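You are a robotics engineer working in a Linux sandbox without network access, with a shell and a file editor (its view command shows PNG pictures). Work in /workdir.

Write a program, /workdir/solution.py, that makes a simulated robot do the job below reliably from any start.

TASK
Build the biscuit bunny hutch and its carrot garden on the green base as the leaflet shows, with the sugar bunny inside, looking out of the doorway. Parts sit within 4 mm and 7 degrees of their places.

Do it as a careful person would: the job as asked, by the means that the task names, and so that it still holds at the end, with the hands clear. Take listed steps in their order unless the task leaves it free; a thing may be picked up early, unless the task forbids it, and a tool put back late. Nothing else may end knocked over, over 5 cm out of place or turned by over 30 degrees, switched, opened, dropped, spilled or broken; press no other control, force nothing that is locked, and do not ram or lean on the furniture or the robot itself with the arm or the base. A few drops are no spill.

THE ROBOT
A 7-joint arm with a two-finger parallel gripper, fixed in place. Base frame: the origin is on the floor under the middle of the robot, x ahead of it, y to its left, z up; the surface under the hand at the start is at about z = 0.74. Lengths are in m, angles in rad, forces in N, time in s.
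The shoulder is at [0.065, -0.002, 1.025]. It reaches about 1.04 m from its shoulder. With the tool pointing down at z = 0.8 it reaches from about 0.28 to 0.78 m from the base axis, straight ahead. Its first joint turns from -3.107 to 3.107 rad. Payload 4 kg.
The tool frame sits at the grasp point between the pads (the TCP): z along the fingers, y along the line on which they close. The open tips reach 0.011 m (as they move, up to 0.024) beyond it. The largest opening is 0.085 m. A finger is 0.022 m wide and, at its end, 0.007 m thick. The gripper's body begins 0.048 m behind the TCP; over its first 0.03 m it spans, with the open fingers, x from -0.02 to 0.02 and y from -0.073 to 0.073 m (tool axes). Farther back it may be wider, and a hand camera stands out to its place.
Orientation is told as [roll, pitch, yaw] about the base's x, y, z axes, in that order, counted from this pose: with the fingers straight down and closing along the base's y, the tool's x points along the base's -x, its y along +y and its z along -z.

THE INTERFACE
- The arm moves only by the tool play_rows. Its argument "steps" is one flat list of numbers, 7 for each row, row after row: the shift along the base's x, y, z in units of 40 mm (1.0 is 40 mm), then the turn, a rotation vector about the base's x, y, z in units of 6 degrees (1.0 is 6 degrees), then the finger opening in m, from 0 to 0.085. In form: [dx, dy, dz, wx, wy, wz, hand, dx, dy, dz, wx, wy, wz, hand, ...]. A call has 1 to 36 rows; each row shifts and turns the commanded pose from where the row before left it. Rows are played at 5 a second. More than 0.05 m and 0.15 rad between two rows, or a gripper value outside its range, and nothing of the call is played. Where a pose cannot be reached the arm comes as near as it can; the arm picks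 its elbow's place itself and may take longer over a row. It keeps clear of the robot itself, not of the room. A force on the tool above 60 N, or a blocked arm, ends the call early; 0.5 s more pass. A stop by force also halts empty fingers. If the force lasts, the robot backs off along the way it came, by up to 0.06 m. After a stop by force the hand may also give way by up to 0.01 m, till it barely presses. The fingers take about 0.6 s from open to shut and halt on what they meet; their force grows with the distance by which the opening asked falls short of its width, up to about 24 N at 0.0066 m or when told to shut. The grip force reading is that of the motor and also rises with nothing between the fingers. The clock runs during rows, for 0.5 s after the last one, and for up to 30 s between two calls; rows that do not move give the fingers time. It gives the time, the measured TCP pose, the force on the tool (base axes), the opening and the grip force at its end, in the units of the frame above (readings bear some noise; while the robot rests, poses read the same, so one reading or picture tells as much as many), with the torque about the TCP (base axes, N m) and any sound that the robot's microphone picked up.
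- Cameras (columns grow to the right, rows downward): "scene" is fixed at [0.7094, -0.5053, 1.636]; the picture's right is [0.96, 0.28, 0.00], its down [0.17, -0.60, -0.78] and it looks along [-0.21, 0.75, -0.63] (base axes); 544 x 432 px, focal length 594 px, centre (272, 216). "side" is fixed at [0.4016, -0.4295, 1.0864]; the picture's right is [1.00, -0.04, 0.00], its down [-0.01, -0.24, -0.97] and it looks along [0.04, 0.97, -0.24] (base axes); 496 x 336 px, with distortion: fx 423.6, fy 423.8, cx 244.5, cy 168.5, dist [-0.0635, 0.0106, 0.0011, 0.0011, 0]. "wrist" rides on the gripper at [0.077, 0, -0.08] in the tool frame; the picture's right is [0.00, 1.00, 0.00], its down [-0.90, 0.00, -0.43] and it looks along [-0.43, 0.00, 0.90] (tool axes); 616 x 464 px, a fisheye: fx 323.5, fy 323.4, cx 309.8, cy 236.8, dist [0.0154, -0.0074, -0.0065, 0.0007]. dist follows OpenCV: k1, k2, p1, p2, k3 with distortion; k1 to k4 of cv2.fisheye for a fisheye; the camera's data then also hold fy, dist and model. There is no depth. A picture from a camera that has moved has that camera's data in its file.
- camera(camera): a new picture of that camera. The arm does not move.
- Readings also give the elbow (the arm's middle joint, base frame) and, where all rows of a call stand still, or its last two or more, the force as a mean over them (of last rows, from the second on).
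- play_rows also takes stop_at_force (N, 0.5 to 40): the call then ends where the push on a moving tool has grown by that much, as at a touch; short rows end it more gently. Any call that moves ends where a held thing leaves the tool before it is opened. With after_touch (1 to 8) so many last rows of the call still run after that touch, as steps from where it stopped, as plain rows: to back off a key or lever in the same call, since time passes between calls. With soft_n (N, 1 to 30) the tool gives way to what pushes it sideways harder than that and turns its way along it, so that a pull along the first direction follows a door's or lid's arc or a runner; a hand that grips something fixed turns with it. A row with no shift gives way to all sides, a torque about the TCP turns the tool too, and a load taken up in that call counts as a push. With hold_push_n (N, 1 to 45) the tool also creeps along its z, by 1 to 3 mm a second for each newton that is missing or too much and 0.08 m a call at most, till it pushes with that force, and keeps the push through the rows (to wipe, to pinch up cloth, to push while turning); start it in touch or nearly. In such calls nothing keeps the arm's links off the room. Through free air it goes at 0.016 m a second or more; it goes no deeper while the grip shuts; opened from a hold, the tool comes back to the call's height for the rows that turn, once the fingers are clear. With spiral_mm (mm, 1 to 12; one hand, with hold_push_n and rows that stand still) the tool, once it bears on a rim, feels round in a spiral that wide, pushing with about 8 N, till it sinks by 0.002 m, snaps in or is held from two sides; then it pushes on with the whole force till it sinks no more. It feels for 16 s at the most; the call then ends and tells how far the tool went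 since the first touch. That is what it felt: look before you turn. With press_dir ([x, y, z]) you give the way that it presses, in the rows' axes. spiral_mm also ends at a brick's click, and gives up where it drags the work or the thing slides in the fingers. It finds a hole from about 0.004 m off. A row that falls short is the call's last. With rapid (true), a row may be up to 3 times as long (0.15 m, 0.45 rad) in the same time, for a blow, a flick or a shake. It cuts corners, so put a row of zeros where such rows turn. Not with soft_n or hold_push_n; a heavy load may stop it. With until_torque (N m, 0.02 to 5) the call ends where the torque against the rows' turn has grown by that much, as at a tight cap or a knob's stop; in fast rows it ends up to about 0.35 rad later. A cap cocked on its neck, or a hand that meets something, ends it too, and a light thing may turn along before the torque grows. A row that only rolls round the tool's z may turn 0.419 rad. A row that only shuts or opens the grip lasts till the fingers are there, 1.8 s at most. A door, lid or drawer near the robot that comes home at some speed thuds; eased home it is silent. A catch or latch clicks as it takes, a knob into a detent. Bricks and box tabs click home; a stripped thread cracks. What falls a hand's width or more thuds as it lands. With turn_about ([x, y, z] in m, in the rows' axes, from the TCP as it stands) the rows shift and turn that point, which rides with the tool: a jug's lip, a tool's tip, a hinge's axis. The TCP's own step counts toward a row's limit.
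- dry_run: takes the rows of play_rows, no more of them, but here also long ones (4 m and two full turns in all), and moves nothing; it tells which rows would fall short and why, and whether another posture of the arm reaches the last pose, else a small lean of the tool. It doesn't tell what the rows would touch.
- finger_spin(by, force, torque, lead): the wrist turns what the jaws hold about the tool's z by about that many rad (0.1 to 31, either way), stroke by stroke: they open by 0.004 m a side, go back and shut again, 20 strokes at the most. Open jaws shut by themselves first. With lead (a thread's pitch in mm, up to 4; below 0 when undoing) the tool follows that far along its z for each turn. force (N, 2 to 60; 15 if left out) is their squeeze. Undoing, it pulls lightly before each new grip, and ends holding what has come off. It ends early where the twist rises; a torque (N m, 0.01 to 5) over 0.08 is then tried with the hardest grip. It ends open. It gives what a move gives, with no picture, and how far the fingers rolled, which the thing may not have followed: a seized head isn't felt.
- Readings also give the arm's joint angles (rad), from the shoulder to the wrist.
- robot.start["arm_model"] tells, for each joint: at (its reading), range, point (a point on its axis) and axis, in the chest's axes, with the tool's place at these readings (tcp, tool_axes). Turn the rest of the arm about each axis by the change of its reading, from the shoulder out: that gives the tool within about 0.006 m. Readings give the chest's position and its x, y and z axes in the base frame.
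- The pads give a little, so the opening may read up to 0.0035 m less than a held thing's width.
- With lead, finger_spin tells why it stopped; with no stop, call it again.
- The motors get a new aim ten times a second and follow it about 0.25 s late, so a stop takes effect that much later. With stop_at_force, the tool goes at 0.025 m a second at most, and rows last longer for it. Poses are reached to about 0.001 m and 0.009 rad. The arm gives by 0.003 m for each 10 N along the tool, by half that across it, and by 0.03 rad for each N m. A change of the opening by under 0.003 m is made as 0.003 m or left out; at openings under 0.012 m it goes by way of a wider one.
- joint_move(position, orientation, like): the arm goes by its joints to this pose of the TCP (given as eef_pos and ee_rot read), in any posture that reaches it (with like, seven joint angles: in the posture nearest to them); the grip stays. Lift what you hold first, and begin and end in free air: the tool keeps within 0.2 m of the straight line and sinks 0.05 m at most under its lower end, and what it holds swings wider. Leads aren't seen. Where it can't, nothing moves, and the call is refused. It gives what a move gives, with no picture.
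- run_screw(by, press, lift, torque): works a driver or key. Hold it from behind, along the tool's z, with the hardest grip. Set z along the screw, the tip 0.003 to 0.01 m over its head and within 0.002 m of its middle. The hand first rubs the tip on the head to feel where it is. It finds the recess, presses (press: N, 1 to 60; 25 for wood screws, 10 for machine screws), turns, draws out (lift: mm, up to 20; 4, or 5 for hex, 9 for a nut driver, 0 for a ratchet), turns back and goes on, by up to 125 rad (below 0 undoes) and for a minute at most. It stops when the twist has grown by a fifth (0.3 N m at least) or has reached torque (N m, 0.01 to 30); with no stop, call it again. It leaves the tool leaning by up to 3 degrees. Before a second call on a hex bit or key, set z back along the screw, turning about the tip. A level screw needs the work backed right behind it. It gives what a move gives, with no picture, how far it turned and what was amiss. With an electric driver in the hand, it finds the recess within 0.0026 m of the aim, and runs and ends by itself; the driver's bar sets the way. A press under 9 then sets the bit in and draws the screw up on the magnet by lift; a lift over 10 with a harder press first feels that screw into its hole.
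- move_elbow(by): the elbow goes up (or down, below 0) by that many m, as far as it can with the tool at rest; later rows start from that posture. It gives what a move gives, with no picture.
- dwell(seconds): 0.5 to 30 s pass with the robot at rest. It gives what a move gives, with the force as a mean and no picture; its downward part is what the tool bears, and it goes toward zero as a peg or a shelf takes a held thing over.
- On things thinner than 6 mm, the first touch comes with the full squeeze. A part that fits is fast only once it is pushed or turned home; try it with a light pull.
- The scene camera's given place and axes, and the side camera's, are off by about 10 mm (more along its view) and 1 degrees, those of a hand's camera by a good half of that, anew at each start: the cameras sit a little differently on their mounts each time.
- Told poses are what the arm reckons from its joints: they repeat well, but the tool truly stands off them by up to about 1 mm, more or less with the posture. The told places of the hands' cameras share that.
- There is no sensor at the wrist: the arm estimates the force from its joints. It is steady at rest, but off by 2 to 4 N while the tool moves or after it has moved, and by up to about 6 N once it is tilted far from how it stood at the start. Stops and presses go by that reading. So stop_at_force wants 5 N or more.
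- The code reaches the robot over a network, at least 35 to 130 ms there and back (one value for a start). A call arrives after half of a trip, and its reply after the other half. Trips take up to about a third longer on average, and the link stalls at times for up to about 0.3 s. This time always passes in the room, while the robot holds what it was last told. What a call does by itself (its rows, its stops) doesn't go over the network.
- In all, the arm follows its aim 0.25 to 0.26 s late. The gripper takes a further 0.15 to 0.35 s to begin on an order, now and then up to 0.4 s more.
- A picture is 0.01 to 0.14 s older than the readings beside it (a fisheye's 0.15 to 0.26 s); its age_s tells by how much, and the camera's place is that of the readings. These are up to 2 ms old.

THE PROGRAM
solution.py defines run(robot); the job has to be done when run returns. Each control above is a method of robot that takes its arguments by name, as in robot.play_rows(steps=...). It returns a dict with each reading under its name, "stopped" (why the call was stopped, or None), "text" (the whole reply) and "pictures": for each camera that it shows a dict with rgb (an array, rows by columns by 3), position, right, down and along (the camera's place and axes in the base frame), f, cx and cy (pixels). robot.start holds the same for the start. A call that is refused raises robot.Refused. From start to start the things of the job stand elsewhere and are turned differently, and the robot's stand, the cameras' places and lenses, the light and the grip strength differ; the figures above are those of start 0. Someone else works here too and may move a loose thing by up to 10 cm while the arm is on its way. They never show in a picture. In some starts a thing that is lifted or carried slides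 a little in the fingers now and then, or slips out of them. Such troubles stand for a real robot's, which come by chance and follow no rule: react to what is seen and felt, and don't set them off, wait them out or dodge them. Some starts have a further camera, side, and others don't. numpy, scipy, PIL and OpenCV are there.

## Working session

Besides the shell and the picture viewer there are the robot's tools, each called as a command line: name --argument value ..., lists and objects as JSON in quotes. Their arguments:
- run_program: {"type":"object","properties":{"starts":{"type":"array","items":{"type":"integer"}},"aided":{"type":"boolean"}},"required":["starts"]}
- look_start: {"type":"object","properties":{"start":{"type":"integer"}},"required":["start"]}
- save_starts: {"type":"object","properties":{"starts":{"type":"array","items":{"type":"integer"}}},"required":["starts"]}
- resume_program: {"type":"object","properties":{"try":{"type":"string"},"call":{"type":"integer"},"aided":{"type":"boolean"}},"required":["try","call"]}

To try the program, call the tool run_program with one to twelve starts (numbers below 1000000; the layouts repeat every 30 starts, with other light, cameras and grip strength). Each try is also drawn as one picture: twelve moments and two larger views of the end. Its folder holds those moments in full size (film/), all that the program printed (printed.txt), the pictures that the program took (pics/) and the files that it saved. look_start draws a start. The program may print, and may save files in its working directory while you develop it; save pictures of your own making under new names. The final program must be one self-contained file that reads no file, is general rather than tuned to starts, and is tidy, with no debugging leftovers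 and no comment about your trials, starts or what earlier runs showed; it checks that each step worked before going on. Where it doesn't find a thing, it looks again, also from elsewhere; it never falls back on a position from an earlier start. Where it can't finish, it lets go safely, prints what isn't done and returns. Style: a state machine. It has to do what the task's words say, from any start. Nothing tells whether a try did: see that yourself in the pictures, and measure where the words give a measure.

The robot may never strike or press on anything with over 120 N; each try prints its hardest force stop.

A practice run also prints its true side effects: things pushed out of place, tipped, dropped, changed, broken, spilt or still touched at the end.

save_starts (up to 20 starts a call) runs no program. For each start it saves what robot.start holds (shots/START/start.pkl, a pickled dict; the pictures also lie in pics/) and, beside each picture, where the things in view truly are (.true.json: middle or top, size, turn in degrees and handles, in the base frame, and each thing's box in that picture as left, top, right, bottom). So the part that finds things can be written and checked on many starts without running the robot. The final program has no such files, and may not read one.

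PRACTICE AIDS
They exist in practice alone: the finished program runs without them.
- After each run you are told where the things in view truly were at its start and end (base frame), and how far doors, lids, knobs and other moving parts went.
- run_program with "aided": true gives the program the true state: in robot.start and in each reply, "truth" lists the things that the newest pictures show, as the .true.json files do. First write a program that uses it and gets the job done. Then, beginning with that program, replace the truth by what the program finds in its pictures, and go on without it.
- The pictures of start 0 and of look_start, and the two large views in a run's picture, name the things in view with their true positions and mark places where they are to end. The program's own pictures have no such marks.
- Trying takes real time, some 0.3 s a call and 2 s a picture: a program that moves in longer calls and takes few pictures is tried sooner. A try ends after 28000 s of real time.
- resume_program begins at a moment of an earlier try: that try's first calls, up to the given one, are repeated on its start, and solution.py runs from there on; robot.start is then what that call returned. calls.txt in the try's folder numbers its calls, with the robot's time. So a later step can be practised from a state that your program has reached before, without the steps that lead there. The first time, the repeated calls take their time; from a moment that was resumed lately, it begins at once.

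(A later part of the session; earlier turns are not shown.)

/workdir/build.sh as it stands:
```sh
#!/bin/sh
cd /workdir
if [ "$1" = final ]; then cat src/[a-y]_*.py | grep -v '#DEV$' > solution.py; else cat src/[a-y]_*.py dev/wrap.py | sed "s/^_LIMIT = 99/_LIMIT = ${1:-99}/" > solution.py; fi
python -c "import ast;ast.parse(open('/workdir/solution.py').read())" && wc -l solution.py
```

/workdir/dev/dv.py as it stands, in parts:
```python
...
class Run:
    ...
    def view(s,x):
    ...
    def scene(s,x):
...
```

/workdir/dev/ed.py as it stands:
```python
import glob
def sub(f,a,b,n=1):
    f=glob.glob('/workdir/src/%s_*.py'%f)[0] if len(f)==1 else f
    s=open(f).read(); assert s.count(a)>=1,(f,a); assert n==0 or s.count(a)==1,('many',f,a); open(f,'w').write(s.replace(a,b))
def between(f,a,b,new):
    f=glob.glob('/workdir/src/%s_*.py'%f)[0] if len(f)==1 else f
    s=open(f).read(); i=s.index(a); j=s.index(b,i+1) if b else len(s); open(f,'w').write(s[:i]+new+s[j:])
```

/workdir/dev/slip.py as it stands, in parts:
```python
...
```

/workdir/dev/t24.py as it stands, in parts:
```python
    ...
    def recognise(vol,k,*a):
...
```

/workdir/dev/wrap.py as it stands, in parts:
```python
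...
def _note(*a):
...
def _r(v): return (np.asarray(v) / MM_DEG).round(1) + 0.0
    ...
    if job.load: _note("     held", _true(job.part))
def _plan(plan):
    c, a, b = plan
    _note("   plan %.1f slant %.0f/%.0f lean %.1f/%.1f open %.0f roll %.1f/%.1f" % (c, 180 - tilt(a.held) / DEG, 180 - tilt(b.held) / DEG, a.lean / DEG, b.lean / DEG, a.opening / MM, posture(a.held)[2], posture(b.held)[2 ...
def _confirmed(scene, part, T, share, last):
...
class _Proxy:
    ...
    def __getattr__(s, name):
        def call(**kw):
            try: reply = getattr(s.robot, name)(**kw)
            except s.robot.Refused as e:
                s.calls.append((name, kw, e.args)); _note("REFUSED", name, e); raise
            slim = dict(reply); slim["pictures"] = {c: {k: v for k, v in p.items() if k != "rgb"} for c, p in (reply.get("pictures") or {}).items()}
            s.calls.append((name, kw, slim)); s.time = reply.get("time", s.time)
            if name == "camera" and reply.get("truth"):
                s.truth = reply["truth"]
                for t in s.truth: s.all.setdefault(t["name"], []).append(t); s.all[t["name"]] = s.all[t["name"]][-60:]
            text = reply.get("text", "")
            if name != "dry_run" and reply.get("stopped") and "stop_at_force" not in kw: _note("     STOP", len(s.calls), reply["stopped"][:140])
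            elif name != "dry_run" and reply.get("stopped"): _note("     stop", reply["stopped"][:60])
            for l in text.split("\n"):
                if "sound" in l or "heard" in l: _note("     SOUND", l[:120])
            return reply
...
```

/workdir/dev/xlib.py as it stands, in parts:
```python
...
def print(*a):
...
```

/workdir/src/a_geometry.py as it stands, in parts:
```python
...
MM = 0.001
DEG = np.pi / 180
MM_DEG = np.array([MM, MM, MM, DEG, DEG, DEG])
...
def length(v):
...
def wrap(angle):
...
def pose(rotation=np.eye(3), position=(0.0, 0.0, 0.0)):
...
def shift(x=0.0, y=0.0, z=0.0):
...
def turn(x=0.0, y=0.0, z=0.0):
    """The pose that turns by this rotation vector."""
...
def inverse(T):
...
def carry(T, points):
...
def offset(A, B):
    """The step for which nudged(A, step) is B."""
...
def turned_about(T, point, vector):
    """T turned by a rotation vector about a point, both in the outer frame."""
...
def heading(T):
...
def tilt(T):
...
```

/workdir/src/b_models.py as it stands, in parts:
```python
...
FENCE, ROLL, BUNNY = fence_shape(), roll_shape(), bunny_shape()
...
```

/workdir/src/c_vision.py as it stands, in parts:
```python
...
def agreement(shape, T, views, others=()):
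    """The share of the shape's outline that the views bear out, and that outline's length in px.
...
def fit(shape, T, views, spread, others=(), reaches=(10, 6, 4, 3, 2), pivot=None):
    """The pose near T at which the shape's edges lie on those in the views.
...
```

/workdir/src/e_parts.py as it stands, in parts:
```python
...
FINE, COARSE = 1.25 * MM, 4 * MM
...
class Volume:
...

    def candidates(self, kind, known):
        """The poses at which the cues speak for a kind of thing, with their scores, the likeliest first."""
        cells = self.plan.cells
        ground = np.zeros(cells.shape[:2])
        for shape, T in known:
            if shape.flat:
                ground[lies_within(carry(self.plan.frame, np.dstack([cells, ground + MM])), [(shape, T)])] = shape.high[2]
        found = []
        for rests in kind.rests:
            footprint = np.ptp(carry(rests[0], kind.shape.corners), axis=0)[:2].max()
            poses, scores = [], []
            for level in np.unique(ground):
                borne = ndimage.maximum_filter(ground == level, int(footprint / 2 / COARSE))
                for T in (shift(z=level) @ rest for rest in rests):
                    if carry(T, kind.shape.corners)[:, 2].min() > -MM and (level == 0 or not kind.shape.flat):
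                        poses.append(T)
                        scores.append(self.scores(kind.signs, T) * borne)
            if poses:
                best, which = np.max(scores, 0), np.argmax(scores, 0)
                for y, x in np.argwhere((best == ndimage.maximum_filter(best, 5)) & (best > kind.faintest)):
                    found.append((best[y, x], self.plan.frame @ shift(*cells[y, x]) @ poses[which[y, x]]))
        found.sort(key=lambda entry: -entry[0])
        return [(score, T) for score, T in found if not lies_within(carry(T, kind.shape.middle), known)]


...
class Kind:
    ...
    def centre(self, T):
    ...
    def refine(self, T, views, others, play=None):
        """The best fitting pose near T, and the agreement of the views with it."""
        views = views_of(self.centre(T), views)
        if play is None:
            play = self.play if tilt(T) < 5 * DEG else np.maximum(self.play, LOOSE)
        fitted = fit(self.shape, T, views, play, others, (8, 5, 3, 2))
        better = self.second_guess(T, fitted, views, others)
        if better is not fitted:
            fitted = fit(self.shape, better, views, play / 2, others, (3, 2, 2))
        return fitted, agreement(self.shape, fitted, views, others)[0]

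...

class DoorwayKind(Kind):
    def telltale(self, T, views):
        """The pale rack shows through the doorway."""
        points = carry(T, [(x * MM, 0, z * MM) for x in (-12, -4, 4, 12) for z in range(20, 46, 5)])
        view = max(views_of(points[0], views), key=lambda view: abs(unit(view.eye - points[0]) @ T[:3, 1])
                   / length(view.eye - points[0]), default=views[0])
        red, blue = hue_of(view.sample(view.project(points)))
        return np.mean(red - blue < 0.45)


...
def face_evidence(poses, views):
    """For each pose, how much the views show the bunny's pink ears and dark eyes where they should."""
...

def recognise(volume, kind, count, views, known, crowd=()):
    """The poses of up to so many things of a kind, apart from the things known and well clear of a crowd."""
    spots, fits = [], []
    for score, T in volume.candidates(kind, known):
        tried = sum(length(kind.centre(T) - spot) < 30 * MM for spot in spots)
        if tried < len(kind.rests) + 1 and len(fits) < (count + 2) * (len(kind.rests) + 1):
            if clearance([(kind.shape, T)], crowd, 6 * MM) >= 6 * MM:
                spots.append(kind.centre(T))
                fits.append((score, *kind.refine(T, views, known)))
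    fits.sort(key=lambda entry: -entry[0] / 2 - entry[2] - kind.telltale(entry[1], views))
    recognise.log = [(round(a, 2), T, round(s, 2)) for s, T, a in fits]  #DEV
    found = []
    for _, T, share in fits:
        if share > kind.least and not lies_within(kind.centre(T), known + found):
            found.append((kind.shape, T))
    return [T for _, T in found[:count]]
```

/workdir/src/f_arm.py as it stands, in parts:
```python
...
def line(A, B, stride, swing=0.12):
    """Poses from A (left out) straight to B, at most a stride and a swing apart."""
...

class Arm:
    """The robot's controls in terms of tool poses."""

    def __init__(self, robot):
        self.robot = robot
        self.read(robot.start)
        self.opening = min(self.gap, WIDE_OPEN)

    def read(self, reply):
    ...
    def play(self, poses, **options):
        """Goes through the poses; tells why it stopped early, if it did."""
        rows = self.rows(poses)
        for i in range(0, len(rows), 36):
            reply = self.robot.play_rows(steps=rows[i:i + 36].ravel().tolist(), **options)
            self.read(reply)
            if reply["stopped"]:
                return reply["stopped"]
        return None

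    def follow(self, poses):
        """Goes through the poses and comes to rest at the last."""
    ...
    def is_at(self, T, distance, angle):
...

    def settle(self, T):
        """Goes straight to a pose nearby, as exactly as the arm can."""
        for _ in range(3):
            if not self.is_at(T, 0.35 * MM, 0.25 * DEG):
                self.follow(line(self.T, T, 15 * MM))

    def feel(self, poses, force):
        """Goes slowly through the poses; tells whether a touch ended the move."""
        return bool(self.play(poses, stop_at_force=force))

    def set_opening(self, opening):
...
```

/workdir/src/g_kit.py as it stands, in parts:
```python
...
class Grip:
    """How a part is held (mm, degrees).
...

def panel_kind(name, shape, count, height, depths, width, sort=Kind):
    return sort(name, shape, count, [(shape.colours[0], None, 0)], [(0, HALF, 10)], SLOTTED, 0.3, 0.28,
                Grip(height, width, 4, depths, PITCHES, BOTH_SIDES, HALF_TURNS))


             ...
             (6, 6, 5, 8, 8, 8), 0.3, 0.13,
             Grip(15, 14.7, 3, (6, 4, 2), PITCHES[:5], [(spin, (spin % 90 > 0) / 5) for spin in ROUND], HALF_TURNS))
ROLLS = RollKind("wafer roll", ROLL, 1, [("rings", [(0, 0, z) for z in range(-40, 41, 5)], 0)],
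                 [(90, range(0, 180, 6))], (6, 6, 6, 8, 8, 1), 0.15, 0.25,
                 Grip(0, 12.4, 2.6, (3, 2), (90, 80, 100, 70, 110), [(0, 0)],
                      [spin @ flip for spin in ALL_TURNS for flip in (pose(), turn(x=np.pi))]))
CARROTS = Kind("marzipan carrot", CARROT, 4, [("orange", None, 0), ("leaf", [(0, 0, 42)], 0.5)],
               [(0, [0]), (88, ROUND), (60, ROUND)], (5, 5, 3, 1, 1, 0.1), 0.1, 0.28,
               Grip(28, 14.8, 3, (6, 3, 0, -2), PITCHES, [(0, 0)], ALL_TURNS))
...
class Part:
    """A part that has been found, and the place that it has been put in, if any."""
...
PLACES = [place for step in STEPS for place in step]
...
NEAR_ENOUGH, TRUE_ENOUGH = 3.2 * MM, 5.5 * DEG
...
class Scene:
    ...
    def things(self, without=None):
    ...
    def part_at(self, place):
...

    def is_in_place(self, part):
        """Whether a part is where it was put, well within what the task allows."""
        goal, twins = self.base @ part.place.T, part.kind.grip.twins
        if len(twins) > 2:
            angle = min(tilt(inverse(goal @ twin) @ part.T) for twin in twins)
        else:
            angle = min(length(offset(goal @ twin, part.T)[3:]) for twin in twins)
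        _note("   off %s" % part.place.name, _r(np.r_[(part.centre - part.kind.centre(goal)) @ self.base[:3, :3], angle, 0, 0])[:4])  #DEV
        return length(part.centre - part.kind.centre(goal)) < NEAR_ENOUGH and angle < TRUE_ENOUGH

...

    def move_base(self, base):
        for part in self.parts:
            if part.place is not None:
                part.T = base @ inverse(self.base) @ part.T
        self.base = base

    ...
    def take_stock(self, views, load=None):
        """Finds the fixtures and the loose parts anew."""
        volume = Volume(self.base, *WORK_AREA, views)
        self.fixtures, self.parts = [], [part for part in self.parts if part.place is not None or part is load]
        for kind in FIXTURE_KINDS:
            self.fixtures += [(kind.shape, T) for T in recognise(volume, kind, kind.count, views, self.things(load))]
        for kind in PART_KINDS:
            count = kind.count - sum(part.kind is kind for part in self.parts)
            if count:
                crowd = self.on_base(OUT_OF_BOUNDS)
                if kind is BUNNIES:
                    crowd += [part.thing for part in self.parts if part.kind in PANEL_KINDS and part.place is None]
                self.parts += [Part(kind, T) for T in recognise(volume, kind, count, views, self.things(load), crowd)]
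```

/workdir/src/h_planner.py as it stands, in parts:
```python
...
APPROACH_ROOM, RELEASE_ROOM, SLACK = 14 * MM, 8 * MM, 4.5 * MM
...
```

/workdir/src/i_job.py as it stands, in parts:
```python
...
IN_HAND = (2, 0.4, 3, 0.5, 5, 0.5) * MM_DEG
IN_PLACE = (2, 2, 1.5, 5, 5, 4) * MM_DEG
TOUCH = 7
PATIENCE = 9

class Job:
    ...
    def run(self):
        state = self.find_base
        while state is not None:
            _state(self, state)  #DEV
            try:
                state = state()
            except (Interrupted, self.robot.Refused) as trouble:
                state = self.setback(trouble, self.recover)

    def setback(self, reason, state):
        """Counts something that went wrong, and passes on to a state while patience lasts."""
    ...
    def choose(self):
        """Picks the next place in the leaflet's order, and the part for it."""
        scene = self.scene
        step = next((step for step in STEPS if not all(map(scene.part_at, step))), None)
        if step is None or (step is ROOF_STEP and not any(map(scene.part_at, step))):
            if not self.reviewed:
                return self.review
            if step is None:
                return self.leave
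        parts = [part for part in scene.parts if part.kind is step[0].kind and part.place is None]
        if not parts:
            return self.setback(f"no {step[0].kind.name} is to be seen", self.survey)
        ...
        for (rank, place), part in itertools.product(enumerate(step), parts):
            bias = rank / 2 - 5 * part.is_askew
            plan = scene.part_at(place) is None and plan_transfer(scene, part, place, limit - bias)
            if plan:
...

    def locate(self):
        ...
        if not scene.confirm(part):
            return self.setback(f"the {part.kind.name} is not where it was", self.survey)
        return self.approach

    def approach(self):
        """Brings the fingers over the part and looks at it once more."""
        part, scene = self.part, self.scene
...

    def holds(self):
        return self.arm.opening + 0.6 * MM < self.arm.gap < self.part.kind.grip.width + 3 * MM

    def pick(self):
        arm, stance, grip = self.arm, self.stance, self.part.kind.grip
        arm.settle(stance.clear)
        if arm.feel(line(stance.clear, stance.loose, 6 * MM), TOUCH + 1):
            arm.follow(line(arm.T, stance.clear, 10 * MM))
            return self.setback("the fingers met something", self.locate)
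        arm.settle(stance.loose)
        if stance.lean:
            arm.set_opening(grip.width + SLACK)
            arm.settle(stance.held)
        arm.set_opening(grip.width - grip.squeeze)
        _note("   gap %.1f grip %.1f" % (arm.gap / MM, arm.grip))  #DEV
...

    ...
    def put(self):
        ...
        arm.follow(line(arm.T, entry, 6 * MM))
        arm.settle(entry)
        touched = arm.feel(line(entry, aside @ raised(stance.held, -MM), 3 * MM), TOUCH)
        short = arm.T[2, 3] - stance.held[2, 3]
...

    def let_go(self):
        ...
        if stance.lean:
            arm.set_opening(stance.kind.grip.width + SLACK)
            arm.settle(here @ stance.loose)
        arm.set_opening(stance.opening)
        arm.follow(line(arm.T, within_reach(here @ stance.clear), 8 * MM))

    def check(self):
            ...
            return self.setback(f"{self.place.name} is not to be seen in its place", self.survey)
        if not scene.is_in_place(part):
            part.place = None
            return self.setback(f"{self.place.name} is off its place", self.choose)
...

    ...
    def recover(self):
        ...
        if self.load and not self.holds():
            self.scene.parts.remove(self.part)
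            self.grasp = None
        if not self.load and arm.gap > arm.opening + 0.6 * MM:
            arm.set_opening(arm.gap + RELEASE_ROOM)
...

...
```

View /workdir/runs/013_start14/film/11_882s.png

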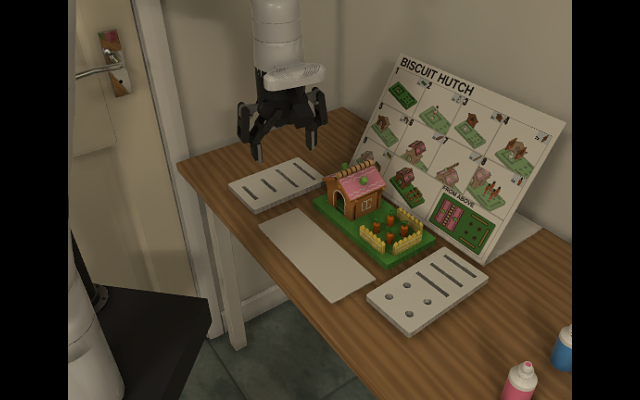

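```bash
cd /workdir && sed -i 's/            sn=\[s for s in L\[.snaps.\] if s\[.call.\]<=i\];/            if not L["snaps"]: continue\n&/' dev/slip.py && cat > dev/t31.py <<'E'
exec(open('/workdir/dev/dv.py').read())
def bunny_cases(pats):
    out=[]
    for d in sorted(sum([glob.glob('/workdir/runs/'+p) for p in pats],[])):
        R=Run(d); cur=[]
        if not R.snaps: continue
        for x in R.snaps:
            if x['what']=='state':
                if cur and x['state'] in('pick','choose') : out.append((R,cur,x))
                if x['state']!='approach': cur=[]
            elif x['state'] in('locate','approach','check') and x['part'] is not False and x['part'] is not None and x['parts'][x['part']][0]=='sugar bunny' and x['grasp'] is None: cur.append(x)
    res=[]
    for R,xs,after in out:
        V=[R.view(x) for x in xs]; tt=[t for v in V for t in (v.truth or []) if t['name']=='sugar bunny']
        if tt: res.append((R.dir[-7:]+xs[-1]['state'][:2],V,R.scene(after),xs[-1],tt[-1]))
    return res
if __name__=='__main__':
  for name,V,sc,x,t in bunny_cases(['012*','013*']):
    p=sc.parts[x['part']]; e=lambda T:(heading(T)/DEG-t['yaw']+180)%360-180
    T0=p.T@turn(z=-e(p.T)*DEG); yaws=np.arange(-16,17,4); st=np.arange(-1.5,1.6,.5)*MM
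    f=[face_evidence(np.array([T0@shift(a,b)@turn(z=y*DEG) for a in st for b in st]),V).max() for y in yaws]
    Ts=[fit(BUNNY,T0@turn(z=y*DEG),V,(2,2,1,1,1,15)*MM_DEG,sc.things(p),(3,3,2,2,2)) for y in(-8,0,8)]
    print(name,len(V),'e%.1f'%e(p.T),np.round(f,1),'fit',np.round([e(T) for T in Ts],1))
E
python dev/t31.py
```

```text
_start4ap 4 e-1.0 [1.5 3.  4.  4.  3.9 4.2 3.9 3.  1.8] fit [0.  0.  0.3]
_start4ch 2 e-0.7 [1.7 2.6 3.3 3.4 3.6 3.5 3.1 1.7 1. ] fit [-0.6 -0.5 -0.4]
start10ap 4 e0.5 [0.9 1.6 2.  2.3 2.5 2.5 2.3 1.8 1. ] fit [0.2 0.3 0.4]
start10ch 2 e0.6 [0.9 1.3 1.6 1.7 1.9 2.  1.8 1.1 0.4] fit [-1.4 -0.6 -0.2]
start11ap 4 e-0.8 [2.3 3.1 3.9 4.  4.  3.9 3.  1.9 0.8] fit [-0.9 -0.8 -0.6]
start11ch 2 e-8.1 [1.9 3.5 3.9 4.1 3.7 4.  4.  2.8 1.2] fit [-0.4 -0.3 -0.2]
start11ap 4 e0.0 [1.4 2.6 3.2 3.6 3.2 3.6 3.3 2.5 1.1] fit [0.7 1.3 1.5]
start11ch 2 e-1.9 [2.  2.9 3.5 3.6 3.5 3.7 3.4 2.6 1.3] fit [0.  0.3 0.7]
start12ap 4 e-0.8 [1.  1.9 2.2 2.2 2.2 2.2 2.2 1.4 0.8] fit [-2.2 -2.2 -1.9]
start12ch 2 e-9.4 [0.9 1.4 1.6 1.6 1.7 1.8 1.7 0.9 0.4] fit [-1.3 -1.1 -0.8]
start12ap 4 e0.3 [1.4 2.  2.9 3.  3.3 3.5 3.  1.7 0.8] fit [0.  0.3 0.4]
start12ch 2 e-9.5 [1.5 2.5 3.  3.  3.3 3.1 2.8 1.5 1. ] fit [-1.4 -1.  -1. ]
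start12ap 4 e-2.7 [1.5 2.3 2.9 2.9 3.4 3.3 2.8 1.5 1. ] fit [-1.5 -0.8 -0.6]
start12ch 2 e-2.0 [1.3 2.1 2.7 2.8 3.2 3.2 2.7 1.6 0.9] fit [-0.9 -0.6 -0.4]
start13ap 4 e-0.5 [0.6 1.4 1.9 2.2 2.3 2.2 2.  1.6 1. ] fit [-0.6 -0.3  0.6]
start13ch 2 e-0.5 [0.8 1.2 1.6 1.7 1.9 2.  1.8 1.2 0.7] fit [-0.   0.3  0.6]
start14ap 4 e-1.8 [2.2 3.3 3.9 4.3 4.7 4.1 3.3 2.5 1.3] fit [-1.9 -1.7 -1.6]
start14ch 2 e-1.2 [1.6 2.3 3.2 3.3 3.5 3.5 3.  1.8 1.3] fit [-0.1  0.2  0.4]
_start5ap 4 e-0.5 [1.4 1.9 3.2 3.5 3.4 3.4 3.1 2.2 1.4] fit [-0.6 -0.5 -0.3]
_start5ch 2 e-1.0 [1.8 2.8 3.2 3.4 3.7 3.6 3.  1.7 1.4] fit [-1.  -1.  -0.9]
```

```bash
cd /workdir && cat > /tmp/p1.py <<'E'
exec(open('/workdir/dev/ed.py').read())
sub('e','fitted = fit(self.shape, better, views, play / 2, others, (3, 2, 2))','fitted = fit(self.shape, better, views, play * np.repeat([0.5, 1], 3), others, (3, 3, 2, 2))')
sub('e','''class DoorwayKind(Kind):
''','''class PanelKind(Kind):
    def second_guess(self, start, fitted, views, others):
        """A panel may lean to either side of its slot."""
        leaning = [start @ turned_about(pose(), (0, 0, 5 * MM), (lean * DEG, 0, 0)) for lean in (-12, -7, 7, 12)]
        return max([fitted, *leaning], key=lambda T: agreement(self.shape, T, views, others))


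class DoorwayKind(PanelKind):
''')
sub('e','''def recognise(volume, kind, count, views, known, crowd=()):
    """The poses of up to so many things of a kind, apart from the things known and well clear of a crowd."""
    spots, fits = [], []
    for score, T in volume.candidates(kind, known):
''','''def recognise(volume, kind, count, views, known, crowd=(), hints=()):
    """The poses of up to so many things of a kind, apart from the things known and well clear of a crowd.

    Hints are poses that are worth a try wherever the cues speak for them.
    """
    spots = []
    scores = [volume.score_at(kind.signs, T) for T in hints]
    fits = [(score, *kind.refine(T, views, known)) for score, T in zip(scores, hints) if score > kind.faintest]
    for score, T in volume.candidates(kind, known):
''')
sub('e','''if tried < len(kind.rests) + 1 and len(fits) < (count + 2) * (len(kind.rests) + 1):''','''if tried < len(kind.rests) + 1 and len(spots) < (count + 2) * (len(kind.rests) + 1):''')
sub('e','''    def candidates(self, kind, known):''','''    def score_at(self, signs, T):
        """How well a thing's signs are met when it has pose T."""
        local = inverse(self.plan.frame) @ T
        column, row = np.round((local[:2, 3] - self.plan.low) / COARSE).astype(int)
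        scores = self.scores(signs, shift(*-local[:2, 3]) @ local)
        return scores[row, column] if 0 <= row < len(scores) and 0 <= column < scores.shape[1] else 0.0

    def candidates(self, kind, known):''')
sub('f','''class Arm:''','''class Dropped(Interrupted):
    """What the fingers held has slipped out."""


class Arm:''')
sub('f','''            if reply["stopped"]:
                return''','''            if reply["stopped"] and "left the tool" in reply["stopped"]:
                raise Dropped(reply["stopped"])
            if reply["stopped"]:
                return''')
sub('g','width, sort=Kind)','width, sort=PanelKind)')
sub('g','Grip(15, 14.7, 3, (6','Grip(15, 14.7, 2.4, (6')
sub('g','Grip(0, 12.4, 2.6, (3','Grip(0, 12.4, 0.8, (3')
sub('g','ROUND)], (5, 5, 3, 1, 1, 0.1), 0.1, 0.28,','ROUND)], (5, 5, 3, 1, 1, 0.1), 0.1, 0.25,')
between('g','    def is_in_place(self, part):','    def move_base','''    def is_in_place(self, part, place):
        """Whether a part is in a place, well within what the task allows."""
        goal, twins = self.base @ place.T, part.kind.grip.twins
        if len(twins) > 2:
            angle = min(tilt(inverse(goal @ twin) @ part.T) for twin in twins)
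        else:
            angle = min(length(offset(goal @ twin, part.T)[3:]) for twin in twins)
        _off(self, part, place, goal, angle)  #DEV
        return length(part.centre - part.kind.centre(goal)) < NEAR_ENOUGH and angle < TRUE_ENOUGH

    def confirm(self, part, play=None):
        """Fits a part to its views; tells whether they, and the last one above all, show it there."""
        others = self.things(part)
        T, share = part.kind.refine(part.T, part.views, others, play)
        last = agreement(part.kind.shape, T, part.views[-1:], others)[0]
        _confirmed(self, part, T, share, last)  #DEV
        seen = min(share, 1.5 * last) > part.kind.least * (1 if part.place is None else 0.7)
        if seen:
            part.T = T
        return seen

''')
sub('g','''                self.parts += [Part(kind, T) for T in recognise(volume, kind, count, views, self.things(load), crowd)]''',
'''                hints = [self.goal(place) for place in PLACES if place.kind is kind and not self.part_at(place)]
                hints += [part.T for part in loose if part.kind is kind]
                found = recognise(volume, kind, count, views, self.things(load), crowd, hints)
                self.parts += [Part(kind, T) for T in found]''')
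sub('g','''        self.fixtures, self.parts = [], [part for part in self.parts if part.place is not None or part is load]
''','''        loose = [part for part in self.parts if part.place is None and part is not load]
        self.fixtures, self.parts = [], [part for part in self.parts if part not in loose]
''')
sub('i','IN_PLACE = (2, 2, 1.5, 5, 5, 4)','IN_PLACE = (2, 2, 1.5, 5, 5, 10)')
sub('i','''            except (Interrupted, self.robot.Refused) as trouble:
''','''            except (Interrupted, self.robot.Refused) as trouble:
                if isinstance(trouble, Dropped):
                    self.lose()
''')
sub('i','''    def holds(self):
        return self.arm.opening + 0.6 * MM < self.arm.gap < self.part.kind.grip.width + 3 * MM
''','''    def holds(self):
        """Whether the fingers have stopped on the part. Under the lightest squeeze that doesn't show."""
        grip = self.part.kind.grip
        return self.arm.opening + min(grip.squeeze - 1.8 * MM, 0.6 * MM) < self.arm.gap < grip.width + 3 * MM

    def lose(self):
        """Forgets the part that was held; it has to be found anew."""
        if self.load:
            self.scene.parts.remove(self.part)
        self.grasp = None
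''')
sub('i','''            self.scene.parts.remove(self.part)
            self.grasp = None
        if not self.load and''','''            self.lose()
        if not self.load and''')
sub('i','''            return self.setback(f"the {part.kind.name} is not where it was", self.survey)
        return self.approach''','''            return self.setback(f"the {part.kind.name} is not where it was", self.survey)
        if scene.is_in_place(part, self.place):
            part.place = self.place
            return self.choose
        return self.approach''')
sub('i','''            bias = rank / 2 - 5 * part.is_askew
''','''            there = length(part.centre - part.kind.centre(scene.goal(place))) < 8 * MM
            bias = rank / 2 - 5 * part.is_askew - 10 * there
''')
sub('i','''        if stance.lean:
            arm.set_opening(stance.kind.grip.width + SLACK)
            arm.settle(here @ stance.loose)
''','''        arm.set_opening(stance.kind.grip.width + SLACK)
        if stance.lean:
            arm.settle(here @ stance.loose)
''')
sub('i','if not scene.is_in_place(part):','if not scene.is_in_place(part, self.place):')
sub('i','                scene.is_in_place(part)\n','                scene.is_in_place(part, part.place)\n')
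sub('i','''        arm.settle(entry)
''','''        arm.settle(entry, stance.grasp)
''')
between('f','    def settle(self, T):','    def feel','''    def settle(self, T, grasp=pose()):
        """Goes straight to a pose nearby, as exactly as the arm can; with a grasp, it minds the held part's foot."""
        foot = inverse(grasp)[:3, 3]
        for _ in range(3):
            if length(carry(T, foot) - carry(self.T, foot)) > 0.35 * MM or not self.is_at(T, MM, 0.3 * DEG):
                self.follow(line(self.T, T, 15 * MM))

''')
sub('i','PATIENCE = 9','PATIENCE = 5')
sub('/workdir/dev/wrap.py','def _plan(plan):','''def _off(sc, part, place, goal, angle):
    d = (part.centre - part.kind.centre(goal)) @ sc.base[:3, :3]
    if length(d) < 0.02: _note("   off %s" % place.name, _r(np.r_[d, angle, 0, 0])[:4])
def _plan(plan):''')
sub('/workdir/dev/wrap.py','''if name != "dry_run" and reply.get("stopped") and "stop_at_force" not in kw''','''if name != "dry_run" and reply.get("stopped") and ("stop_at_force" not in kw or "left" in reply["stopped"])''')
E
python /tmp/p1.py && ./build.sh && timeout 500 python dev/t24.py start100 start101 008_start9; cat dev/slides.py
```

```text
1940 solution.py
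start100 11113 sugunny 34:2 f7 10s
start101 11112 sugunny 44:2 f8 10s
8_start9 11112 dooable MISS f49 winable MISS f53 sugunny 28:1 f17 10s
import re,sys,glob
for d in sorted(glob.glob('/workdir/runs/%s*'%sys.argv[1])):
    name=''; out=[]
    for l in open(d+'/dev.txt'):
        if l.startswith('locate'): name=l.split('[')[0][-7:]
        m=re.search(r'held err \[(.*)\] y(\S+) t(\S+)/(\d+)',l)
        if m:
            e=[float(x) for x in m[1].split()]; t=abs(float(m[3])-int(m[4])); t=min(t,abs(t-90)) if 'roll' in name else t
            if max(map(abs,e))>2 or abs(float(m[2]))>3 or t>2: out.append('%s%s y%s t%s/%s'%(name,e,m[2],m[3],m[4]))
    print(d[-12:],out[:8])
```

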